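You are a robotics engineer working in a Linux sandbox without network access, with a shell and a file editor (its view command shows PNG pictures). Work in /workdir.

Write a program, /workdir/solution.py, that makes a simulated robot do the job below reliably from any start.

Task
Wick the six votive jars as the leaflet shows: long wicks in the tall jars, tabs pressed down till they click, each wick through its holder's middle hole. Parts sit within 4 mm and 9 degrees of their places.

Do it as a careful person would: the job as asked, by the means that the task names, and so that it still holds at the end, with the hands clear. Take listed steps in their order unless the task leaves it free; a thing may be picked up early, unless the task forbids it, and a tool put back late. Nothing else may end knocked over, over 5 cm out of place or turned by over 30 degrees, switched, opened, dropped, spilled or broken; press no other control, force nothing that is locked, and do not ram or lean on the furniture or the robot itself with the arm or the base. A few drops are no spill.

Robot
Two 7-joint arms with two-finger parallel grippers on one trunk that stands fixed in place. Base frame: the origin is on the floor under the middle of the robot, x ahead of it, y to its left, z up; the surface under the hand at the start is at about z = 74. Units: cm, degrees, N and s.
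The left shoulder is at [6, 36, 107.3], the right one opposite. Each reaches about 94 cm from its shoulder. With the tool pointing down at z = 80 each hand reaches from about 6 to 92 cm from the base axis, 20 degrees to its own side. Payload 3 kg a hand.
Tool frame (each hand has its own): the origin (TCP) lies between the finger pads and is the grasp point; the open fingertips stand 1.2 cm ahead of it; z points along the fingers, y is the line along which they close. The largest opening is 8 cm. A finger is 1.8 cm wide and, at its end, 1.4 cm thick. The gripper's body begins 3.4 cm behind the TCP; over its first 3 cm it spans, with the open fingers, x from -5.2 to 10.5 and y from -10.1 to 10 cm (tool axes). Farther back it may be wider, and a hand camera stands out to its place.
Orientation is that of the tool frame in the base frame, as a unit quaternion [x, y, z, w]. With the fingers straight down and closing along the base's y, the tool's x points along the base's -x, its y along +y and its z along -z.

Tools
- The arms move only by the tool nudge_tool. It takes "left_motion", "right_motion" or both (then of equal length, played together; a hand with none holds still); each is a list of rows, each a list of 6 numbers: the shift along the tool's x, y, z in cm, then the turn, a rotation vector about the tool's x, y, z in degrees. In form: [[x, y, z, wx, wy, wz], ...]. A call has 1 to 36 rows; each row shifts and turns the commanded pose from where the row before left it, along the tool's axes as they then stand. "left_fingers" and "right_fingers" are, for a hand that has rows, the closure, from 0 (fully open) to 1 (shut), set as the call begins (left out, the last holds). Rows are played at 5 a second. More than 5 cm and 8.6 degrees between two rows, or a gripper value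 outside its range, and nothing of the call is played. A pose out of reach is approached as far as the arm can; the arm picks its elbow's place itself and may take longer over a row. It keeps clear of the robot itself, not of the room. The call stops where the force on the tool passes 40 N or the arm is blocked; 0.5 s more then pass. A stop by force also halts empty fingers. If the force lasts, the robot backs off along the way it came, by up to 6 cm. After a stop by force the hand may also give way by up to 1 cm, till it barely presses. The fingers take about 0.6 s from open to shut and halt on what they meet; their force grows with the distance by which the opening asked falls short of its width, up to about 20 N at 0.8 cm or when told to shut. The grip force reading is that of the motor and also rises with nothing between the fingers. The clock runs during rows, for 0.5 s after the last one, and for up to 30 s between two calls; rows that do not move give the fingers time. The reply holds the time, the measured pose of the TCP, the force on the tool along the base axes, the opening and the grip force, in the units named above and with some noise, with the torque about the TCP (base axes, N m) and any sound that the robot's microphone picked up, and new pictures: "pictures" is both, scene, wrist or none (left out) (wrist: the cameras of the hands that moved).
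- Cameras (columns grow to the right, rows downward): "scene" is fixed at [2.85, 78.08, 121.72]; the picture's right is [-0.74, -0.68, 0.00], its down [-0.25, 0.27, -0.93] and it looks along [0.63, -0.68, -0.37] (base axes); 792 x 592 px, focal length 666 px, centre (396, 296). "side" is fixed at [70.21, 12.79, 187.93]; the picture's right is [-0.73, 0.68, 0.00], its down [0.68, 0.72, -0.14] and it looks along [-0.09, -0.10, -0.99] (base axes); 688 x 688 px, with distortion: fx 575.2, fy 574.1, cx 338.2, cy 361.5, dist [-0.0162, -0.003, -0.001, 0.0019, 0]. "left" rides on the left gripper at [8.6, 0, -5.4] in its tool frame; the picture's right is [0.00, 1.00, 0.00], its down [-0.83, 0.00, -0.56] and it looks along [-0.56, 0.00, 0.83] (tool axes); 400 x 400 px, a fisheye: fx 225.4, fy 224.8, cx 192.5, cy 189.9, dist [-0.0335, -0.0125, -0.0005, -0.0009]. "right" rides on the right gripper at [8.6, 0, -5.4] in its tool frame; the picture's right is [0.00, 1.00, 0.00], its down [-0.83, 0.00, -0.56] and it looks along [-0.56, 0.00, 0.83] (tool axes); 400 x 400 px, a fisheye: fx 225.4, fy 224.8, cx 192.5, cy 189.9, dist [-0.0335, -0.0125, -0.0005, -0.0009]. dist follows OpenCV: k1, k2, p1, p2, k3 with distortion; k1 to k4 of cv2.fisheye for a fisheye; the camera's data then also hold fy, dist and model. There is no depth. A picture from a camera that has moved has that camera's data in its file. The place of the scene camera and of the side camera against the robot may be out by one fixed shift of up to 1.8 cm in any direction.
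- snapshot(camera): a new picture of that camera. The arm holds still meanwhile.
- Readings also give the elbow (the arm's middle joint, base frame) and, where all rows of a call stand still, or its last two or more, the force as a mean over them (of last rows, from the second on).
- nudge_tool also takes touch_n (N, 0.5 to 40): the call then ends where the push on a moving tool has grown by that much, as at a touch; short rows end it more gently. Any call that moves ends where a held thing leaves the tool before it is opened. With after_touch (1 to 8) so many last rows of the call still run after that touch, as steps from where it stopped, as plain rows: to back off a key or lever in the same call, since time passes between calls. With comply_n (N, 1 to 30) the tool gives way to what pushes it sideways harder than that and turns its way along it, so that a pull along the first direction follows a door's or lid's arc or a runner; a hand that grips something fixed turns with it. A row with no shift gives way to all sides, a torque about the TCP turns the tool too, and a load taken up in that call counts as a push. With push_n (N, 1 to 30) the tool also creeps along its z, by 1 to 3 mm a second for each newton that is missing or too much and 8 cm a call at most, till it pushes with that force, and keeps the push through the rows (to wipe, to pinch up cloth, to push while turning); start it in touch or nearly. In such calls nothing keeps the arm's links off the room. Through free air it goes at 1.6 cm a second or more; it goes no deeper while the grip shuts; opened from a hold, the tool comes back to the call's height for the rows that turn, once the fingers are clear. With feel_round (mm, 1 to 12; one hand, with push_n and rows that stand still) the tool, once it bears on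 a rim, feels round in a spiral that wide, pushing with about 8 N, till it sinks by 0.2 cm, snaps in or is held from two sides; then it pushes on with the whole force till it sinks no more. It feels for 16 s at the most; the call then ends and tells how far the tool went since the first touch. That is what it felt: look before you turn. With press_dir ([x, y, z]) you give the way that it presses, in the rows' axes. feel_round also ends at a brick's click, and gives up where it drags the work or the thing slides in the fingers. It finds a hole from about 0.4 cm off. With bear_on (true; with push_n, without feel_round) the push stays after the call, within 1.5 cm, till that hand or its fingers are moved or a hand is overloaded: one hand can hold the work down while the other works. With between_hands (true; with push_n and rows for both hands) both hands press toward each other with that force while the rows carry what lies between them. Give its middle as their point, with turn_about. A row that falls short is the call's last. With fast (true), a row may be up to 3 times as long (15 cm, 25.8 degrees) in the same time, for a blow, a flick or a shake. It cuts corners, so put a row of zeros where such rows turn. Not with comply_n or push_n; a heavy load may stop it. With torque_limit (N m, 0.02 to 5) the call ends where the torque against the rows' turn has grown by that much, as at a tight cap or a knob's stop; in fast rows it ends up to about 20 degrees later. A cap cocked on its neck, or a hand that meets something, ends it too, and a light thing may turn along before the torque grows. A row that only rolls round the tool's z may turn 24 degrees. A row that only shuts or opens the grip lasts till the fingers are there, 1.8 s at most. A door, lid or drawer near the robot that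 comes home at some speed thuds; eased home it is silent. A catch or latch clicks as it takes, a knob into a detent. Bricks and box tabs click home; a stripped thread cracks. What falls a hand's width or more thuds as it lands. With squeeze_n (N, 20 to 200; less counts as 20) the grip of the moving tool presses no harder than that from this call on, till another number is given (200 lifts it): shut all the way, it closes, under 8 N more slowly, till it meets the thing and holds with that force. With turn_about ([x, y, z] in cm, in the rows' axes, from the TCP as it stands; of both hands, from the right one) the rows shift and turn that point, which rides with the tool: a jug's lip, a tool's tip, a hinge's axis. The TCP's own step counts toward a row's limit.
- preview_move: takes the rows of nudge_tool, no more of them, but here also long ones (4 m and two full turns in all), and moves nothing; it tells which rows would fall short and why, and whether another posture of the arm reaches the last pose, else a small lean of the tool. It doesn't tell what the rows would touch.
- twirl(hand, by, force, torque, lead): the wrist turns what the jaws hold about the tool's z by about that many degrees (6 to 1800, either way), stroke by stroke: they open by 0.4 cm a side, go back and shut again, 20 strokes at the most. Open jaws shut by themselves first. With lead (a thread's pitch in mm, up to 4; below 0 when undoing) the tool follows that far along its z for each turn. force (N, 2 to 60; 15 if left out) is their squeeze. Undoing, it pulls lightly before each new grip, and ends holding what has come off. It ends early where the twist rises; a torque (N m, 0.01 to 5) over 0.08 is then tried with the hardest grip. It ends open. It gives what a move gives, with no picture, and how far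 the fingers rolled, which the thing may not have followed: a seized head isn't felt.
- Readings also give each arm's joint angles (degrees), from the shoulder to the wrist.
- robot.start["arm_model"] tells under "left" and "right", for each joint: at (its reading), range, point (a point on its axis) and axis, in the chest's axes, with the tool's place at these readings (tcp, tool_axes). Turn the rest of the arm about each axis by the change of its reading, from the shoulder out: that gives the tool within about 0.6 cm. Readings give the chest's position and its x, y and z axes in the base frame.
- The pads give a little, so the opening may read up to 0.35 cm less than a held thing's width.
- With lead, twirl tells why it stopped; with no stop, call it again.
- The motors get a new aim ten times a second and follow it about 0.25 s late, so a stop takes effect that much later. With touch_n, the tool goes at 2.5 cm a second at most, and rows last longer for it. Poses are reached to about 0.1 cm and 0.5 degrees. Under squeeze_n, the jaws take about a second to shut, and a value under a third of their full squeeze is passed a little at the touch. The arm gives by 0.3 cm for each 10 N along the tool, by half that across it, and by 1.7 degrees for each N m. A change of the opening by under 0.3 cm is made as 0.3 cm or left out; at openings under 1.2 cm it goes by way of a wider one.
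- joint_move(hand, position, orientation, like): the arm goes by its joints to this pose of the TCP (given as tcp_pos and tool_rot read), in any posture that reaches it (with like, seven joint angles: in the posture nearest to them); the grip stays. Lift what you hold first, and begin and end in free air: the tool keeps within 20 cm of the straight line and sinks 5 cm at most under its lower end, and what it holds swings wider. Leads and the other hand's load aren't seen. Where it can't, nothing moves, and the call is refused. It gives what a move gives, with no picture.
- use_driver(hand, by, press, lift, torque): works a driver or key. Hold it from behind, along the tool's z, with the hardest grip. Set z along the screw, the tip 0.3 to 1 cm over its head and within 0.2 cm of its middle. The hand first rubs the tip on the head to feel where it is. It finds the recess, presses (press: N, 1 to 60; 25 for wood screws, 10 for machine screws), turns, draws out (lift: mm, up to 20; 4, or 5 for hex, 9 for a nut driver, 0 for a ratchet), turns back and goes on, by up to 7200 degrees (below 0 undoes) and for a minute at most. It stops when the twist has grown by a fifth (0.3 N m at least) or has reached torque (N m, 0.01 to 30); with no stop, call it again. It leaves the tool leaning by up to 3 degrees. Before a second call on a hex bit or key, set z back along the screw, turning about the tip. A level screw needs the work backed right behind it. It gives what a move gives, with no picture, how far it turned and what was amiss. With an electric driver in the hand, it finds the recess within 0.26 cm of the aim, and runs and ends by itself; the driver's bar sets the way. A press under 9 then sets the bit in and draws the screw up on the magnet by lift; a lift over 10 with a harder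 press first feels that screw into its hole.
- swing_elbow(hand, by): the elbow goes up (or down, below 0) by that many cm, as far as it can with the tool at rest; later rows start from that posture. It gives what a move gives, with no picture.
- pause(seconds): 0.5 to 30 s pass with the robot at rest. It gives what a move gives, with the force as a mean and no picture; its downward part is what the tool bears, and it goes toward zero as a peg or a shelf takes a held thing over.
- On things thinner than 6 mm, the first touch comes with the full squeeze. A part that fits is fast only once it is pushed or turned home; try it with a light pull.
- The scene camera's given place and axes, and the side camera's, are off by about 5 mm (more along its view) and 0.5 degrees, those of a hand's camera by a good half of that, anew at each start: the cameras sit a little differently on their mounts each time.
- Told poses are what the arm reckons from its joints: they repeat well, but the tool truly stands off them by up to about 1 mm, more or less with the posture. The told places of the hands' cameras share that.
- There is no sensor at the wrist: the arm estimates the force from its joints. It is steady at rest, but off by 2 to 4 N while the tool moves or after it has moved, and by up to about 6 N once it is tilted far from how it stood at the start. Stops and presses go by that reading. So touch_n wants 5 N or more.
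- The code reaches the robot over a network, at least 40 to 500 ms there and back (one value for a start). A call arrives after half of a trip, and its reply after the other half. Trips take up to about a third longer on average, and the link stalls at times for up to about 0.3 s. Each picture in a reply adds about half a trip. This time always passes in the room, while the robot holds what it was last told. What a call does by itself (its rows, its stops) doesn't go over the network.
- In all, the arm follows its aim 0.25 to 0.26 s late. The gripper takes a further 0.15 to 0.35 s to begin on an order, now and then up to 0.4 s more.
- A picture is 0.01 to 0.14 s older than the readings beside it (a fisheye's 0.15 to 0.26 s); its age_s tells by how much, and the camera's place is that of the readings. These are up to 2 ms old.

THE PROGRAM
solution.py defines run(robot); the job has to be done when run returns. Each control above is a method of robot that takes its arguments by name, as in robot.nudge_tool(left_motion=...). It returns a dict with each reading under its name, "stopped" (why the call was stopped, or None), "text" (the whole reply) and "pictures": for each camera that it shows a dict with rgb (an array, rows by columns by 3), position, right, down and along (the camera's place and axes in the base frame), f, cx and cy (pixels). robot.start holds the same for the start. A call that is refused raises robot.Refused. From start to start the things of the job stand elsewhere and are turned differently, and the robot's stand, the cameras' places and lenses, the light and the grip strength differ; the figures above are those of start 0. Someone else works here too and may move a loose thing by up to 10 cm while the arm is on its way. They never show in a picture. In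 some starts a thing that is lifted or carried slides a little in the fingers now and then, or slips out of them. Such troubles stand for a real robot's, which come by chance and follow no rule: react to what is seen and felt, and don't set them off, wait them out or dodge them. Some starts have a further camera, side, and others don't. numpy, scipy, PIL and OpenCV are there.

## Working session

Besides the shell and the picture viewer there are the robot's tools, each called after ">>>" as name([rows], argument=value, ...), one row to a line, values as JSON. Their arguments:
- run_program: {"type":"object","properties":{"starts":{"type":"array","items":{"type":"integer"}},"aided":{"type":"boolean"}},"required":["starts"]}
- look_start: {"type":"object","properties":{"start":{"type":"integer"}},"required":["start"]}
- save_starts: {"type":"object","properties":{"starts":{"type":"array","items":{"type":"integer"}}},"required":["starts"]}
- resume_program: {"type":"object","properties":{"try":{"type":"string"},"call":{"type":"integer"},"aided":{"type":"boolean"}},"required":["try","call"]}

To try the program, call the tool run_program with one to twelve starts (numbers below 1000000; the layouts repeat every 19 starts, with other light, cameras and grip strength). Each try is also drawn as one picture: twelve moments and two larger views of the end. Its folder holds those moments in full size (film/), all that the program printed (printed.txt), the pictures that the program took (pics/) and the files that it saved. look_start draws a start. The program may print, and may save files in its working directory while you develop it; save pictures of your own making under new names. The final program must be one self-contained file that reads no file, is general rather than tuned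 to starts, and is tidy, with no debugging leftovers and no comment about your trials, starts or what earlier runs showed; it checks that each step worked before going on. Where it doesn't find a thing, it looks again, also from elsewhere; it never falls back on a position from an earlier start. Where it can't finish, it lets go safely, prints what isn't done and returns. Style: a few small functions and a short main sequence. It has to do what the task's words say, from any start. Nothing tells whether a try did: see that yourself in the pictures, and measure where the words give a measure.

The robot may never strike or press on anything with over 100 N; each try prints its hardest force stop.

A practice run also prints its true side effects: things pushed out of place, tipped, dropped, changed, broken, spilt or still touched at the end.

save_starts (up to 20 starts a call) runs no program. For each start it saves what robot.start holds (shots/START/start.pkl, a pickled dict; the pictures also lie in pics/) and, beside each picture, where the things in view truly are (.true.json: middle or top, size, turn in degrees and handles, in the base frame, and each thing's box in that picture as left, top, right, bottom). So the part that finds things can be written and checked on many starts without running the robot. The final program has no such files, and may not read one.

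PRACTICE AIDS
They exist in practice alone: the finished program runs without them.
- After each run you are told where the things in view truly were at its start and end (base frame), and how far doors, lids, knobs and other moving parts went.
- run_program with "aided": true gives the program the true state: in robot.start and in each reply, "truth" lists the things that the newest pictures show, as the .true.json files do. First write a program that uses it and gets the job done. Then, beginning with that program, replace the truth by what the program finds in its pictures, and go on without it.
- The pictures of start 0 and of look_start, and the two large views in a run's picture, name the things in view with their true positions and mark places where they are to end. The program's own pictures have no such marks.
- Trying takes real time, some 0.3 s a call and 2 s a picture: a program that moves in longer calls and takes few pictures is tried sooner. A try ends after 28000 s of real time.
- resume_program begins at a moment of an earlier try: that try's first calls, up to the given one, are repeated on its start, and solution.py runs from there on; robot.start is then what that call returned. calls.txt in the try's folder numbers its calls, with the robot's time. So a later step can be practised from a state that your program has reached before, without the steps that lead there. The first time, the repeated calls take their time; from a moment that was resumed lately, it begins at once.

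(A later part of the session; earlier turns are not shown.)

>>> run_program(starts=[98,99,100,101,102,103,104,105,106,107,108,109])

```text
start 98: the program ran to its end; ended at 4147 s after 1121 calls; force stops 0; side effects: none; picture: runs/021_start98/film.png
truly, at the start (base frame, cm): pouring board middle [63.3, 19.9, 75.1], turned 81.0 degrees; tall votive jar middle [70.3, 54.5, 77.9], turned 154.0 degrees; small wick holder middle [57.6, -0.9, 76.5], turned 11.0 degrees; tall votive jar middle [80.2, 49.6, 77.9], turned 173.0 degrees; small wick holder middle [58.4, -5.1, 76.5], turned 11.0 degrees; tall votive jar middle [87.0, 59.9, 77.9], turned -74.0 degrees; small wick holder middle [59.2, -9.3, 76.5], turned 11.0 degrees; short votive jar middle [57.9, 45.1, 76.7], turned 74.0 degrees; small wick holder middle [60.0, -13.6, 76.5], turned 11.0 degrees; short votive jar middle [54.8, 69.9, 76.7], turned 169.0 degrees; small wick holder middle [60.8, -17.8, 76.5], turned 11.0 degrees; short votive jar middle [68.4, 42.2, 76.7], turned 165.0 degrees; small wick holder middle [61.5, -22.0, 76.5], turned 11.0 degrees; long wick middle [80.6, -3.3, 79.7], turned 100.0 degrees; long wick middle [81.3, -7.3, 79.7], turned 100.0 degrees; long wick middle [81.9, -11.2, 79.7], turned 100.0 degrees
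truly, at the end (base frame, cm): pouring board middle [63.3, 19.9, 75.1], turned 81.0 degrees; tall votive jar middle [68.2, 19.0, 78.9], turned 145.0 degrees; small wick holder middle [57.6, -0.9, 76.5], turned 11.0 degrees; tall votive jar middle [66.7, 9.2, 78.9], turned 143.0 degrees; small wick holder middle [68.2, 18.9, 82.5], turned -9.0 degrees; tall votive jar middle [64.9, 24.5, 79.0], turned -36.0 degrees; small wick holder middle [66.7, 9.1, 82.5], turned -9.0 degrees; short votive jar middle [58.3, 20.6, 77.7], turned 62.0 degrees; small wick holder middle [60.0, 30.7, 80.1], turned -5.0 degrees; short votive jar middle [60.0, 30.5, 77.7], turned 139.0 degrees; small wick holder middle [58.3, 20.7, 80.1], turned -10.0 degrees; short votive jar middle [56.8, 10.7, 77.7], turned 91.0 degrees; small wick holder middle [56.8, 10.8, 80.1], turned -9.0 degrees; long wick middle [68.2, 19.0, 80.5], turned -159.0 degrees; long wick middle [66.7, 9.2, 80.5], turned 113.0 degrees; long wick middle [81.9, -11.2, 79.7], turned 100.0 degrees
Trying again: a tall jar isn't where it was let go.
Trying again: a short jar isn't where it was.
Trying again: a wick's tab didn't click.
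Trying again: a long wick isn't where it was let go.
Trying again: the fingers didn't get hold of a long wick.
Trying again: the fingers didn't get hold of a long wick.
Not fitted: ['tall jar', 'long wick', 'holder']

start 99: the program ran to its end; ended at 788 s after 370 calls; force stops 0; side effects: none; picture: runs/021_start99/film.png
truly, at the start (base frame, cm): pouring board middle [64.1, 10.8, 75.1], turned -109.0 degrees; tall votive jar middle [70.0, 39.3, 77.9], turned 157.0 degrees; small wick holder middle [60.9, -13.0, 76.5], turned 18.0 degrees; tall votive jar middle [54.9, 52.9, 77.9], turned 115.0 degrees; small wick holder middle [62.2, -17.1, 76.5], turned 18.0 degrees; tall votive jar middle [72.2, 52.0, 77.9], turned 8.0 degrees; small wick holder middle [63.5, -21.2, 76.5], turned 18.0 degrees; short votive jar middle [81.8, 44.0, 76.7], turned 97.0 degrees; small wick holder middle [64.8, -25.3, 76.5], turned 18.0 degrees; short votive jar middle [83.5, 30.8, 76.7], turned 90.0 degrees; small wick holder middle [66.1, -29.4, 76.5], turned 18.0 degrees; short votive jar middle [57.2, 41.5, 76.7], turned -93.0 degrees; small wick holder middle [67.4, -33.5, 76.5], turned 18.0 degrees; long wick middle [78.9, -11.8, 79.7], turned 89.0 degrees; long wick middle [78.8, -15.8, 79.7], turned 89.0 degrees; long wick middle [78.8, -19.8, 79.7], turned 89.0 degrees
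truly, at the end (base frame, cm): pouring board middle [64.1, 10.8, 75.1], turned -109.0 degrees; tall votive jar middle [65.5, -0.4, 78.9], turned 127.0 degrees; small wick holder middle [72.1, 18.6, 82.5], turned -19.0 degrees; tall votive jar middle [72.1, 18.7, 78.9], turned 84.0 degrees; small wick holder middle [68.8, 9.1, 82.5], turned -19.0 degrees; tall votive jar middle [68.8, 9.1, 78.9], turned -22.0 degrees; small wick holder middle [65.6, -0.3, 82.5], turned -19.0 degrees; short votive jar middle [59.3, 12.4, 77.7], turned 81.0 degrees; small wick holder middle [62.6, 21.7, 80.1], turned -19.0 degrees; short votive jar middle [62.6, 21.8, 77.7], turned 75.0 degrees; small wick holder middle [59.4, 12.4, 80.1], turned -19.0 degrees; short votive jar middle [56.1, 2.9, 77.7], turned -123.0 degrees; small wick holder middle [56.1, 2.9, 80.1], turned -19.0 degrees; long wick middle [72.1, 18.7, 80.5], turned 116.0 degrees; long wick middle [68.8, 9.1, 80.5], turned 103.0 degrees; long wick middle [65.5, -0.4, 80.5], turned 102.0 degrees
All six jars are wicked.

start 100: the program ran to its end; ended at 808 s after 383 calls; force stops 0; side effects: none; picture: runs/021_start100/film.png
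truly, at the start (base frame, cm): pouring board middle [53.9, 14.7, 75.1], turned 167.0 degrees; tall votive jar middle [62.6, 32.6, 77.9], turned 93.0 degrees; small wick holder middle [50.7, -10.8, 76.5], turned 4.0 degrees; tall votive jar middle [44.0, 66.2, 77.9], turned 17.0 degrees; small wick holder middle [51.0, -15.1, 76.5], turned 4.0 degrees; tall votive jar middle [45.9, 55.4, 77.9], turned -170.0 degrees; small wick holder middle [51.3, -19.4, 76.5], turned 4.0 degrees; short votive jar middle [47.2, 36.6, 76.7], turned 149.0 degrees; small wick holder middle [51.6, -23.7, 76.5], turned 4.0 degrees; short votive jar middle [64.1, 52.9, 76.7], turned 79.0 degrees; small wick holder middle [51.9, -28.0, 76.5], turned 4.0 degrees; short votive jar middle [54.8, 48.1, 76.7], turned -155.0 degrees; small wick holder middle [52.2, -32.3, 76.5], turned 4.0 degrees; long wick middle [63.0, -8.1, 79.7], turned 86.0 degrees; long wick middle [62.7, -12.0, 79.7], turned 86.0 degrees; long wick middle [62.4, -16.0, 79.7], turned 86.0 degrees
truly, at the end (base frame, cm): pouring board middle [53.9, 14.7, 75.1], turned 167.0 degrees; tall votive jar middle [62.5, 7.6, 78.9], turned 63.0 degrees; small wick holder middle [43.0, 12.0, 82.5], turned 78.0 degrees; tall votive jar middle [43.0, 12.0, 78.9], turned -44.0 degrees; small wick holder middle [52.8, 9.6, 82.5], turned 78.0 degrees; tall votive jar middle [52.8, 9.7, 78.9], turned 130.0 degrees; small wick holder middle [62.5, 7.5, 82.5], turned 78.0 degrees; short votive jar middle [64.7, 17.3, 77.7], turned 178.0 degrees; small wick holder middle [45.1, 21.5, 80.1], turned 78.0 degrees; short votive jar middle [45.2, 21.6, 77.7], turned 93.0 degrees; small wick holder middle [54.9, 19.4, 80.1], turned 78.0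 degrees; short votive jar middle [55.0, 19.5, 77.7], turned -140.0 degrees; small wick holder middle [64.6, 17.2, 80.1], turned 78.0 degrees; long wick middle [43.0, 12.0, 80.5], turned 87.0 degrees; long wick middle [52.8, 9.7, 80.5], turned 97.0 degrees; long wick middle [62.5, 7.6, 80.5], turned 99.0 degrees
All six jars are wicked.

start 101: the program ran to its end; ended at 890 s after 382 calls; force stops 0; side effects: none; picture: runs/021_start101/film.png
truly, at the start (base frame, cm): pouring board middle [51.3, 13.6, 75.1], turned -98.0 degrees; tall votive jar middle [51.3, 36.7, 77.9], turned 35.0 degrees; small wick holder middle [36.2, -6.6, 76.5], turned -1.0 degrees; tall votive jar middle [62.4, 55.0, 77.9], turned -156.0 degrees; small wick holder middle [36.1, -10.9, 76.5], turned -1.0 degrees; tall votive jar middle [58.5, 67.3, 77.9], turned 169.0 degrees; small wick holder middle [36.0, -15.2, 76.5], turned -1.0 degrees; short votive jar middle [40.4, 46.8, 76.7], turned -60.0 degrees; small wick holder middle [36.0, -19.5, 76.5], turned -1.0 degrees; short votive jar middle [33.9, 26.3, 76.7], turned -107.0 degrees; small wick holder middle [35.9, -23.8, 76.5], turned -1.0 degrees; short votive jar middle [48.8, 57.5, 76.7], turned -138.0 degrees; small wick holder middle [35.9, -28.1, 76.5], turned -1.0 degrees; long wick middle [47.0, -7.0, 79.7], turned 97.0 degrees; long wick middle [47.5, -11.0, 79.7], turned 97.0 degrees; long wick middle [48.0, -15.0, 79.7], turned 97.0 degrees
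truly, at the end (base frame, cm): pouring board middle [51.3, 13.6, 75.1], turned -98.0 degrees; tall votive jar middle [54.8, 3.1, 78.9], turned 5.0 degrees; small wick holder middle [57.6, 22.8, 82.5], turned -8.0 degrees; tall votive jar middle [56.2, 13.0, 78.9], turned 174.0 degrees; small wick holder middle [56.1, 12.9, 82.5], turned -8.0 degrees; tall votive jar middle [57.6, 22.9, 78.9], turned 125.0 degrees; small wick holder middle [54.7, 3.0, 82.5], turned -8.0 degrees; short votive jar middle [46.3, 14.4, 77.7], turned -105.0 degrees; small wick holder middle [47.8, 24.5, 80.1], turned -8.0 degrees; short votive jar middle [45.0, 4.5, 77.7], turned -137.0 degrees; small wick holder middle [46.2, 14.4, 80.1], turned -8.0 degrees; short votive jar middle [47.7, 24.3, 77.7], turned 177.0 degrees; small wick holder middle [45.0, 4.4, 80.1], turned -8.0 degrees; long wick middle [57.6, 22.9, 80.5], turned 129.0 degrees; long wick middle [56.2, 13.0, 80.5], turned 113.0 degrees; long wick middle [54.8, 3.1, 80.5], turned 137.0 degrees
Trying again: a part slipped out of the fingers.
All six jars are wicked.

start 102: the program ran to its end; ended at 762 s after 386 calls; force stops 0; side effects: none; picture: runs/021_start102/film.png
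truly, at the start (base frame, cm): pouring board middle [58.7, 11.8, 75.1], turned -12.0 degrees; tall votive jar middle [44.4, 47.9, 77.9], turned -49.0 degrees; small wick holder middle [47.9, -8.5, 76.5], turned 26.0 degrees; tall votive jar middle [84.0, 36.8, 77.9], turned -16.0 degrees; small wick holder middle [49.8, -12.4, 76.5], turned 26.0 degrees; tall votive jar middle [67.8, 47.3, 77.9], turned -8.0 degrees; small wick holder middle [51.6, -16.3, 76.5], turned 26.0 degrees; short votive jar middle [60.0, 33.6, 76.7], turned -27.0 degrees; small wick holder middle [53.5, -20.2, 76.5], turned 26.0 degrees; short votive jar middle [42.9, 60.9, 76.7], turned -8.0 degrees; small wick holder middle [55.3, -24.0, 76.5], turned 26.0 degrees; short votive jar middle [55.8, 48.1, 76.7], turned -102.0 degrees; small wick holder middle [57.2, -27.9, 76.5], turned 26.0 degrees; long wick middle [72.7, -9.4, 79.7], turned 78.0 degrees; long wick middle [71.8, -13.3, 79.7], turned 78.0 degrees; long wick middle [71.0, -17.2, 79.7], turned 78.0 degrees
truly, at the end (base frame, cm): pouring board middle [58.7, 11.8, 75.1], turned -12.0 degrees; tall votive jar middle [57.6, 6.9, 78.9], turned -94.0 degrees; small wick holder middle [47.8, 8.8, 82.5], turned 78.0 degrees; tall votive jar middle [47.9, 8.9, 78.9], turned -31.0 degrees; small wick holder middle [67.4, 4.7, 82.5], turned 78.0 degrees; tall votive jar middle [67.4, 4.7, 78.9], turned -53.0 degrees; small wick holder middle [57.6, 6.9, 82.5], turned 77.0 degrees; short votive jar middle [69.5, 14.5, 77.7], turned 7.0 degrees; small wick holder middle [50.0, 18.7, 80.1], turned 78.0 degrees; short votive jar middle [49.9, 18.7, 77.7], turned -8.0 degrees; small wick holder middle [69.5, 14.4, 80.1], turned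 77.0 degrees; short votive jar middle [59.7, 16.6, 77.7], turned -86.0 degrees; small wick holder middle [59.8, 16.5, 80.1], turned 78.0 degrees; long wick middle [47.9, 8.9, 80.5], turned 94.0 degrees; long wick middle [57.6, 6.9, 80.5], turned 95.0 degrees; long wick middle [67.4, 4.7, 80.5], turned 93.0 degrees
Trying again: a short jar isn't where it was.
All six jars are wicked.

start 103: the program ran to its end; ended at 801 s after 378 calls; force stops 0; side effects: none; picture: runs/021_start103/film.png
truly, at the start (base frame, cm): pouring board middle [55.7, 21.5, 75.1], turned -92.0 degrees; tall votive jar middle [38.9, 18.5, 77.9], turned -20.0 degrees; small wick holder middle [47.3, 1.5, 76.5], turned -13.0 degrees; tall votive jar middle [56.9, 45.9, 77.9], turned 111.0 degrees; small wick holder middle [46.3, -2.7, 76.5], turned -13.0 degrees; tall votive jar middle [73.4, 61.7, 77.9], turned -52.0 degrees; small wick holder middle [45.3, -6.9, 76.5], turned -13.0 degrees; short votive jar middle [50.9, 57.9, 76.7], turned 65.0 degrees; small wick holder middle [44.3, -11.1, 76.5], turned -13.0 degrees; short votive jar middle [40.7, 42.5, 76.7], turned 48.0 degrees; small wick holder middle [43.3, -15.3, 76.5], turned -13.0 degrees; short votive jar middle [40.3, 58.1, 76.7], turned 174.0 degrees; small wick holder middle [42.3, -19.5, 76.5], turned -13.0 degrees; long wick middle [64.2, -6.9, 79.7], turned 76.0 degrees; long wick middle [63.3, -10.8, 79.7], turned 76.0 degrees; long wick middle [62.3, -14.7, 79.7], turned 76.0 degrees
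truly, at the end (base frame, cm): pouring board middle [55.7, 21.5, 75.1], turned -92.0 degrees; tall votive jar middle [60.2, 11.3, 78.9], turned -20.0 degrees; small wick holder middle [50.1, 11.6, 80.1], turned -3.0 degrees; tall votive jar middle [60.6, 21.3, 78.9], turned 82.0 degrees; small wick holder middle [60.9, 31.5, 82.5], turned -3.0 degrees; tall votive jar middle [60.9, 31.4, 78.9], turned -67.0 degrees; small wick holder middle [60.5, 21.4, 82.5], turned -2.0 degrees; short votive jar middle [50.5, 21.6, 77.7], turned 19.0 degrees; small wick holder middle [60.3, 11.5, 82.5], turned -2.0 degrees; short votive jar middle [50.3, 11.5, 77.7], turned 3.0 degrees; small wick holder middle [50.9, 31.7, 80.1], turned -2.0 degrees; short votive jar middle [51.0, 31.6, 77.7], turned 153.0 degrees; small wick holder middle [50.4, 21.6, 80.1], turned -2.0 degrees; long wick middle [60.9, 31.4, 80.5], turned 110.0 degrees; long wick middle [60.6, 21.3, 80.5], turned 97.0 degrees; long wick middle [60.2, 11.3, 80.5], turned 87.0 degrees
Trying again: a short jar isn't where it was.
All six jars are wicked.

start 104: the program ran to its end; ended at 870 s after 380 calls; force stops 0; side effects: none; picture: runs/021_start104/film.png
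truly, at the start (base frame, cm): pouring board middle [57.8, 23.4, 75.1], turned -163.0 degrees; tall votive jar middle [42.7, 43.8, 77.9], turned 176.0 degrees; small wick holder middle [48.7, -2.0, 76.5], turned 27.0 degrees; tall votive jar middle [73.0, 46.4, 77.9], turned 102.0 degrees; small wick holder middle [50.7, -5.9, 76.5], turned 27.0 degrees; tall votive jar middle [53.4, 50.2, 77.9], turned 25.0 degrees; small wick holder middle [52.6, -9.7, 76.5], turned 27.0 degrees; short votive jar middle [45.0, 52.2, 76.7], turned -87.0 degrees; small wick holder middle [54.6, -13.5, 76.5], turned 27.0 degrees; short votive jar middle [46.6, 64.4, 76.7], turned -47.0 degrees; small wick holder middle [56.5, -17.4, 76.5], turned 27.0 degrees; short votive jar middle [67.8, 75.5, 76.7], turned -142.0 degrees; small wick holder middle [58.5, -21.2, 76.5], turned 27.0 degrees; long wick middle [68.7, 4.2, 79.7], turned 107.0 degrees; long wick middle [69.9, 0.3, 79.7], turned 107.0 degrees; long wick middle [71.0, -3.5, 79.7], turned 107.0 degrees
truly, at the end (base frame, cm): pouring board middle [57.8, 23.4, 75.1], turned -163.0 degrees; tall votive jar middle [49.6, 15.8, 78.9], turned 131.0 degrees; small wick holder middle [68.6, 21.5, 82.5], turned -74.0 degrees; tall votive jar middle [59.1, 18.6, 78.9], turned 87.0 degrees; small wick holder middle [59.2, 18.6, 82.5], turned 107.0 degrees; tall votive jar middle [68.7, 21.4, 78.9], turned -4.0 degrees; small wick holder middle [49.6, 15.9, 82.5], turned 106.0 degrees; short votive jar middle [46.8, 25.2, 77.7], turned -132.0 degrees; small wick holder middle [65.8, 31.2, 80.1], turned -73.0 degrees; short votive jar middle [56.3, 28.1, 77.7], turned -107.0 degrees; small wick holder middle [56.2, 28.1,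 80.1], turned -74.0 degrees; short votive jar middle [65.9, 31.1, 77.7], turned 158.0 degrees; small wick holder middle [46.8, 25.2, 80.1], turned 107.0 degrees; long wick middle [49.6, 15.8, 80.5], turned 107.0 degrees; long wick middle [59.1, 18.6, 80.5], turned 123.0 degrees; long wick middle [68.7, 21.4, 80.5], turned 123.0 degrees
All six jars are wicked.

start 105: the program ran to its end; ended at 887 s after 423 calls; force stops 0; side effects: none; picture: runs/021_start105/film.png
truly, at the start (base frame, cm): pouring board middle [61.9, 16.6, 75.1], turned -3.0 degrees; tall votive jar middle [72.9, 33.0, 77.9], turned -151.0 degrees; small wick holder middle [62.2, -5.2, 76.5], turned -20.0 degrees; tall votive jar middle [75.8, 58.4, 77.9], turned -64.0 degrees; small wick holder middle [60.8, -9.3, 76.5], turned -20.0 degrees; tall votive jar middle [78.2, 70.2, 77.9], turned -129.0 degrees; small wick holder middle [59.3, -13.3, 76.5], turned -20.0 degrees; short votive jar middle [53.3, 38.9, 76.7], turned 21.0 degrees; small wick holder middle [57.8, -17.3, 76.5], turned -20.0 degrees; short votive jar middle [62.1, 54.7, 76.7], turned 42.0 degrees; small wick holder middle [56.3, -21.4, 76.5], turned -20.0 degrees; short votive jar middle [52.5, 67.6, 76.7], turned 143.0 degrees; small wick holder middle [54.9, -25.4, 76.5], turned -20.0 degrees; long wick middle [78.6, -4.0, 79.7], turned 87.0 degrees; long wick middle [78.3, -8.0, 79.7], turned 87.0 degrees; long wick middle [78.1, -12.0, 79.7], turned 87.0 degrees
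truly, at the end (base frame, cm): pouring board middle [61.9, 16.6, 75.1], turned -3.0 degrees; tall votive jar middle [51.5, 12.1, 78.9], turned 179.0 degrees; small wick holder middle [71.5, 11.1, 82.5], turned -93.0 degrees; tall votive jar middle [71.5, 11.1, 78.9], turned -93.0 degrees; small wick holder middle [51.5, 12.1, 82.5], turned -93.0 degrees; tall votive jar middle [61.6, 11.6, 78.9], turned -173.0 degrees; small wick holder middle [61.6, 11.7, 82.5], turned -93.0 degrees; short votive jar middle [52.1, 22.1, 77.7], turned -24.0 degrees; small wick holder middle [72.0, 21.0, 80.1], turned -93.0 degrees; short votive jar middle [72.1, 21.0, 77.7], turned -11.0 degrees; small wick holder middle [52.1, 22.1, 80.1], turned 87.0 degrees; short votive jar middle [62.1, 21.7, 77.7], turned 68.0 degrees; small wick holder middle [62.1, 21.6, 80.1], turned -93.0 degrees; long wick middle [61.6, 11.6, 80.5], turned 116.0 degrees; long wick middle [71.5, 11.1, 80.5], turned 92.0 degrees; long wick middle [51.5, 12.1, 80.5], turned 116.0 degrees
Trying again: a jar didn't go into its pocket.
All six jars are wicked.

start 106: the program ran to its end; ended at 672 s after 367 calls; force stops 0; side effects: none; picture: runs/021_start106/film.png
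truly, at the start (base frame, cm): pouring board middle [58.9, 19.7, 75.1], turned -94.0 degrees; tall votive jar middle [47.2, 43.8, 77.9], turned 159.0 degrees; small wick holder middle [51.1, -1.7, 76.5], turned -3.0 degrees; tall votive jar middle [78.7, 53.1, 77.9], turned -56.0 degrees; small wick holder middle [50.9, -6.0, 76.5], turned -3.0 degrees; tall votive jar middle [49.2, 66.6, 77.9], turned -46.0 degrees; small wick holder middle [50.6, -10.3, 76.5], turned -3.0 degrees; short votive jar middle [73.1, 63.2, 76.7], turned 21.0 degrees; small wick holder middle [50.3, -14.6, 76.5], turned -3.0 degrees; short votive jar middle [61.6, 68.1, 76.7], turned -123.0 degrees; small wick holder middle [50.1, -18.9, 76.5], turned -3.0 degrees; short votive jar middle [55.5, 53.5, 76.7], turned 32.0 degrees; small wick holder middle [49.8, -23.2, 76.5], turned -3.0 degrees; long wick middle [70.5, -6.8, 79.7], turned 79.0 degrees; long wick middle [69.7, -10.7, 79.7], turned 79.0 degrees; long wick middle [68.9, -14.7, 79.7], turned 79.0 degrees
truly, at the end (base frame, cm): pouring board middle [58.9, 19.7, 75.1], turned -94.0 degrees; tall votive jar middle [63.1, 9.3, 78.9], turned 116.0 degrees; small wick holder middle [53.2, 9.9, 80.1], turned -4.0 degrees; tall votive jar middle [63.8, 19.3, 78.9], turned -86.0 degrees; small wick holder middle [64.6, 29.1, 82.5], turned -4.0 degrees; tall votive jar middle [64.6, 29.2, 78.9], turned -74.0 degrees; small wick holder middle [63.8, 19.1, 82.5], turned -4.0 degrees; short votive jar middle [53.8, 20.0, 77.7], turned -9.0 degrees; small wick holder middle [63.1, 9.2, 82.5], turned -4.0 degrees; short votive jar middle [54.7, 30.0, 77.7], turned -153.0 degrees; small wick holder middle [54.7, 30.0, 80.1], turned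 -4.0 degrees; short votive jar middle [53.1, 10.0, 77.7], turned -13.0 degrees; small wick holder middle [53.9, 20.0, 80.1], turned -4.0 degrees; long wick middle [64.6, 29.2, 80.5], turned 95.0 degrees; long wick middle [63.8, 19.3, 80.5], turned 94.0 degrees; long wick middle [63.1, 9.3, 80.5], turned 95.0 degrees
All six jars are wicked.

start 107: the program ran to its end; ended at 820 s after 433 calls; force stops 0; side effects: none; picture: runs/021_start107/film.png
truly, at the start (base frame, cm): pouring board middle [62.9, 26.0, 75.1], turned 5.0 degrees; tall votive jar middle [74.6, 44.4, 77.9], turned 101.0 degrees; small wick holder middle [58.7, 7.2, 76.5], turned -17.0 degrees; tall votive jar middle [65.2, 54.5, 77.9], turned -16.0 degrees; small wick holder middle [57.5, 3.1, 76.5], turned -17.0 degrees; tall votive jar middle [59.1, 67.4, 77.9], turned 1.0 degrees; small wick holder middle [56.2, -1.1, 76.5], turned -17.0 degrees; short votive jar middle [62.4, 75.5, 76.7], turned 76.0 degrees; small wick holder middle [55.0, -5.2, 76.5], turned -17.0 degrees; short votive jar middle [74.8, 66.7, 76.7], turned 72.0 degrees; small wick holder middle [53.7, -9.3, 76.5], turned -17.0 degrees; short votive jar middle [51.7, 77.5, 76.7], turned 41.0 degrees; small wick holder middle [52.5, -13.4, 76.5], turned -17.0 degrees; long wick middle [74.7, 6.0, 79.7], turned 86.0 degrees; long wick middle [74.4, 2.0, 79.7], turned 86.0 degrees; long wick middle [74.1, -2.0, 79.7], turned 86.0 degrees
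truly, at the end (base frame, cm): pouring board middle [62.9, 26.0, 75.1], turned 5.0 degrees; tall votive jar middle [53.4, 20.1, 78.9], turned 87.0 degrees; small wick holder middle [73.1, 22.1, 82.5], turned -85.0 degrees; tall votive jar middle [63.3, 21.1, 78.9], turned -45.0 degrees; small wick holder middle [63.3, 21.2, 82.5], turned -85.0 degrees; tall votive jar middle [73.2, 22.0, 78.9], turned -47.0 degrees; small wick holder middle [53.2, 20.3, 82.5], turned -87.0 degrees; short votive jar middle [62.3, 31.0, 77.7], turned -15.0 degrees; small wick holder middle [72.1, 32.0, 80.1], turned -85.0 degrees; short votive jar middle [52.4, 30.0, 77.7], turned -2.0 degrees; small wick holder middle [62.3, 31.0, 80.1], turned -85.0 degrees; short votive jar middle [72.3, 32.0, 77.7], turned 41.0 degrees; small wick holder middle [52.3, 30.1, 80.1], turned -85.0 degrees; long wick middle [53.4, 20.1, 80.5], turned 89.0 degrees; long wick middle [63.3, 21.1, 80.5], turned 93.0 degrees; long wick middle [73.2, 22.0, 80.5], turned 98.0 degrees
Trying again: a short jar isn't where it was.
Trying again: a wick's tab didn't click.
All six jars are wicked.

start 108: the program ran to its end; ended at 898 s after 424 calls; force stops 0; side effects: none; picture: runs/021_start108/film.png
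truly, at the start (base frame, cm): pouring board middle [68.7, 21.5, 75.1], turned 6.0 degrees; tall votive jar middle [67.3, 51.1, 77.9], turned -178.0 degrees; small wick holder middle [59.3, -1.2, 76.5], turned 12.0 degrees; tall votive jar middle [84.1, 51.3, 77.9], turned 91.0 degrees; small wick holder middle [60.2, -5.4, 76.5], turned 12.0 degrees; tall votive jar middle [61.6, 42.2, 77.9], turned 53.0 degrees; small wick holder middle [61.1, -9.6, 76.5], turned 12.0 degrees; short votive jar middle [77.2, 70.6, 76.7], turned -64.0 degrees; small wick holder middle [62.0, -13.8, 76.5], turned 12.0 degrees; short votive jar middle [52.8, 52.3, 76.7], turned 47.0 degrees; small wick holder middle [62.9, -18.0, 76.5], turned 12.0 degrees; short votive jar middle [74.8, 41.4, 76.7], turned 88.0 degrees; small wick holder middle [63.8, -22.2, 76.5], turned 12.0 degrees; long wick middle [77.7, -5.7, 79.7], turned 102.0 degrees; long wick middle [78.6, -9.6, 79.7], turned 102.0 degrees; long wick middle [79.4, -13.5, 79.7], turned 102.0 degrees
truly, at the end (base frame, cm): pouring board middle [68.7, 21.5, 75.1], turned 6.0 degrees; tall votive jar middle [79.1, 17.7, 78.9], turned 152.0 degrees; small wick holder middle [79.1, 17.7, 82.5], turned -84.0 degrees; tall votive jar middle [69.3, 16.5, 78.9], turned 62.0 degrees; small wick holder middle [69.3, 16.5, 82.5], turned -83.0 degrees; tall votive jar middle [59.3, 15.4, 78.9], turned 38.0 degrees; small wick holder middle [59.3, 15.2, 82.5], turned 96.0 degrees; short votive jar middle [68.1, 26.6, 77.7], turned -138.0 degrees; small wick holder middle [78.0, 27.6, 80.1], turned -84.0 degrees; short votive jar middle [78.1, 27.6, 77.7], turned -12.0 degrees; small wick holder middle [68.1, 26.5, 80.1], turned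 -84.0 degrees; short votive jar middle [58.2, 25.3, 77.7], turned 43.0 degrees; small wick holder middle [58.0, 25.3, 80.1], turned -84.0 degrees; long wick middle [59.3, 15.4, 80.5], turned 117.0 degrees; long wick middle [69.3, 16.5, 80.5], turned 131.0 degrees; long wick middle [79.1, 17.7, 80.5], turned 101.0 degrees
Trying again: a short jar has moved.
All six jars are wicked.

start 109: the program ran to its end; ended at 801 s after 395 calls; force stops 0; side effects: none; picture: runs/021_start109/film.png
truly, at the start (base frame, cm): pouring board middle [56.6, 18.2, 75.1], turned 179.0 degrees; tall votive jar middle [47.9, 46.6, 77.9], turned 162.0 degrees; small wick holder middle [53.4, 2.6, 76.5], turned -17.0 degrees; tall votive jar middle [58.1, 61.1, 77.9], turned -30.0 degrees; small wick holder middle [52.2, -1.5, 76.5], turned -17.0 degrees; tall votive jar middle [60.9, 72.3, 77.9], turned -108.0 degrees; small wick holder middle [50.9, -5.6, 76.5], turned -17.0 degrees; short votive jar middle [51.0, 33.1, 76.7], turned 93.0 degrees; small wick holder middle [49.7, -9.7, 76.5], turned -17.0 degrees; short votive jar middle [65.5, 47.1, 76.7], turned 97.0 degrees; small wick holder middle [48.4, -13.8, 76.5], turned -17.0 degrees; short votive jar middle [45.7, 61.5, 76.7], turned 57.0 degrees; small wick holder middle [47.2, -17.9, 76.5], turned -17.0 degrees; long wick middle [77.8, 1.7, 79.7], turned 64.0 degrees; long wick middle [76.0, -1.9, 79.7], turned 64.0 degrees; long wick middle [74.3, -5.5, 79.7], turned 64.0 degrees
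truly, at the end (base frame, cm): pouring board middle [56.6, 18.2, 75.1], turned 179.0 degrees; tall votive jar middle [66.4, 13.0, 78.9], turned 133.0 degrees; small wick holder middle [46.6, 23.2, 80.1], turned 89.0 degrees; tall votive jar middle [46.4, 13.3, 78.9], turned -89.0 degrees; small wick holder middle [66.5, 12.9, 82.5], turned -91.0 degrees; tall votive jar middle [56.6, 13.1, 78.9], turned -155.0 degrees; small wick holder middle [56.6, 13.0, 82.5], turned -91.0 degrees; short votive jar middle [66.5, 23.1, 77.7], turned 49.0 degrees; small wick holder middle [46.4, 13.1, 82.5], turned -90.0 degrees; short votive jar middle [46.6, 23.3, 77.7], turned 36.0 degrees; small wick holder middle [66.5, 23.0, 80.1], turned -91.0 degrees; short votive jar middle [56.6, 23.1, 77.7], turned -19.0 degrees; small wick holder middle [56.6, 23.0, 80.1], turned -91.0 degrees; long wick middle [66.4, 13.0, 80.5], turned 70.0 degrees; long wick middle [46.4, 13.3, 80.5], turned 81.0 degrees; long wick middle [56.6, 13.1, 80.5], turned 73.0 degrees
All six jars are wicked.
```

```bash
cd /workdir && cmp solution.py dev/bak/final_v4.py && echo same && ls runs/021_start98 | head -30 && cat runs/021_start98/printed.txt | head -60
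```

```text
same
calls.txt
film
film.png
pics
printed.txt
solution.py
Trying again: a tall jar isn't where it was let go.
Trying again: a short jar isn't where it was.
Trying again: a wick's tab didn't click.
Trying again: a long wick isn't where it was let go.
Trying again: the fingers didn't get hold of a long wick.
Trying again: the fingers didn't get hold of a long wick.
Not fitted: ['tall jar', 'long wick', 'holder']
```

View /workdir/runs/021_start98/film.png

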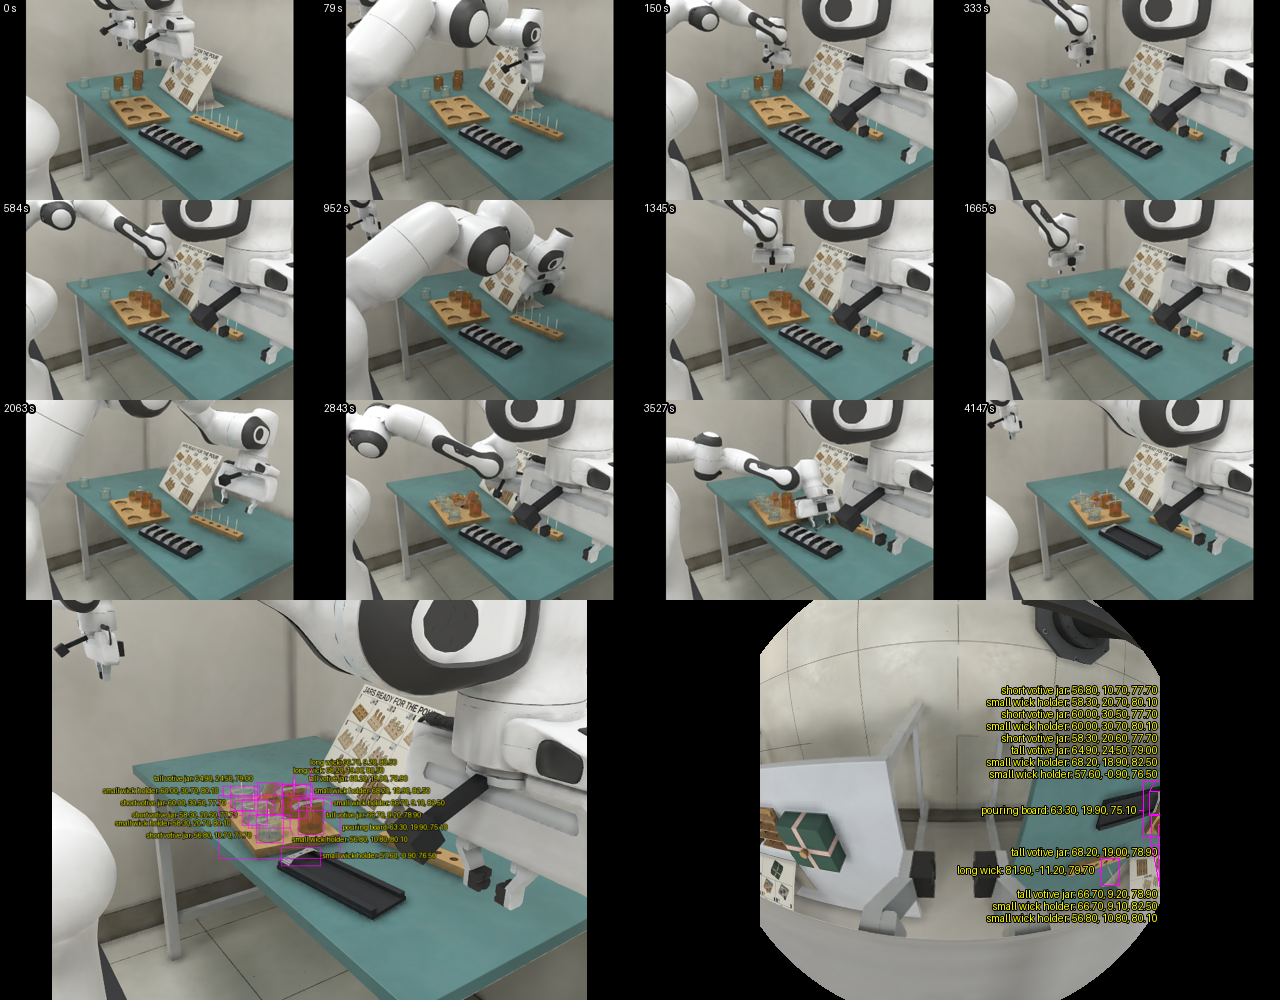

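```bash
cd /workdir && cat dev/pl.py; cat dev/pv.py; head -5 runs/021_start98/calls.txt; ls runs/021_start98/pics | head -100 | tr '\n' ' '; ls runs/021_start98/pics | wc -l; ls runs/021_start98/film
```

```text
"""pl.py RUN first last: camera places"""
import json,glob,sys,numpy as np
out=[]
for f in sorted(glob.glob(f'/workdir/runs/{sys.argv[1]}/pics/*.json')):
    n=f.split('/')[-1]; i=int(n[:3])
    if int(sys.argv[2])<=i<=int(sys.argv[3]) and 'true' not in n:
        d=json.load(open(f)); out.append(f"{i}{n[4].upper()}{np.round(d['position']).astype(int).tolist()}".replace(' ',''))
print(' '.join(out))
"""pv.py RUN "[call ids]" [size] -> /tmp/v.png"""
import sys,glob,cv2,numpy as np
ids=eval(sys.argv[2]); out=int(sys.argv[3]) if sys.argv[3:] else 500
ims=[]
for i in ids:
    f=glob.glob(f'/workdir/runs/{sys.argv[1]}/pics/{i:03d}_*.png')[0]
    im=cv2.resize(cv2.imread(f),(out,out),interpolation=cv2.INTER_CUBIC); cv2.putText(im,str(i),(5,25),0,0.8,(0,255,255),2); ims.append(im)
c=min(len(ims),3 if len(ims)!=4 else 2); ims+=[ims[0]*0]*(-len(ims)%c)
cv2.imwrite('/tmp/v.png',np.vstack([np.hstack(ims[i:i+c]) for i in range(0,len(ims),c)]))
1 1.7 s nudge_tool
2 2.7 s nudge_tool
3 8.0 s nudge_tool
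4 9.1 s nudge_tool
5 11.8 s nudge_tool
000_left.json 000_left.png 000_right.json 000_right.png 000_scene.json 000_scene.png 000_side.json 000_side.png 002_left.json 002_left.png 005_left.json 005_left.png 007_left.json 007_left.png 010_left.json 010_left.png 012_left.json 012_left.png 015_left.json 015_left.png 019_right.json 019_right.png 021_right.json 021_right.png 024_right.json 024_right.png 027_right.json 027_right.png 030_right.json 030_right.png 033_right.json 033_right.png 036_right.json 036_right.png 039_right.json 039_right.png 047_left.json 047_left.png 050_left.json 050_left.png 053_left.json 053_left.png 056_left.json 056_left.png 059_left.json 059_left.png 061_left.json 061_left.png 065_left.json 065_left.png 074_left.json 074_left.png 082_left.json 082_left.png 085_left.json 085_left.png 093_left.json 093_left.png 1000_left.json 1000_left.png 1007_left.json 1007_left.png 1013_left.json 1013_left.png 101_left.json 101_left.png 1023_right.json 1023_right.png 1030_right.json 1030_right.png 1038_right.json 1038_right.png 1045_right.json 1045_right.png 1054_right.json 1054_right.png 105_left.json 105_left.png 1060_right.json 1060_right.png 1068_right.json 1068_right.png 1075_right.json 1075_right.png 1087_left.json 1087_left.png 1094_left.json 1094_left.png 1096_left.json 1096_left.png 1103_left.json 1103_left.png 1106_left.json 1106_left.png 1113_left.json 1113_left.png 1115_left.json 1115_left.png 1122_left.json 1122_left.png 758
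00_0s.png
01_79s.png
02_150s.png
03_333s.png
04_584s.png
05_952s.png
06_1345s.png
07_1665s.png
08_2063s.png
09_2843s.png
10_3527s.png
11_4147s.png
```

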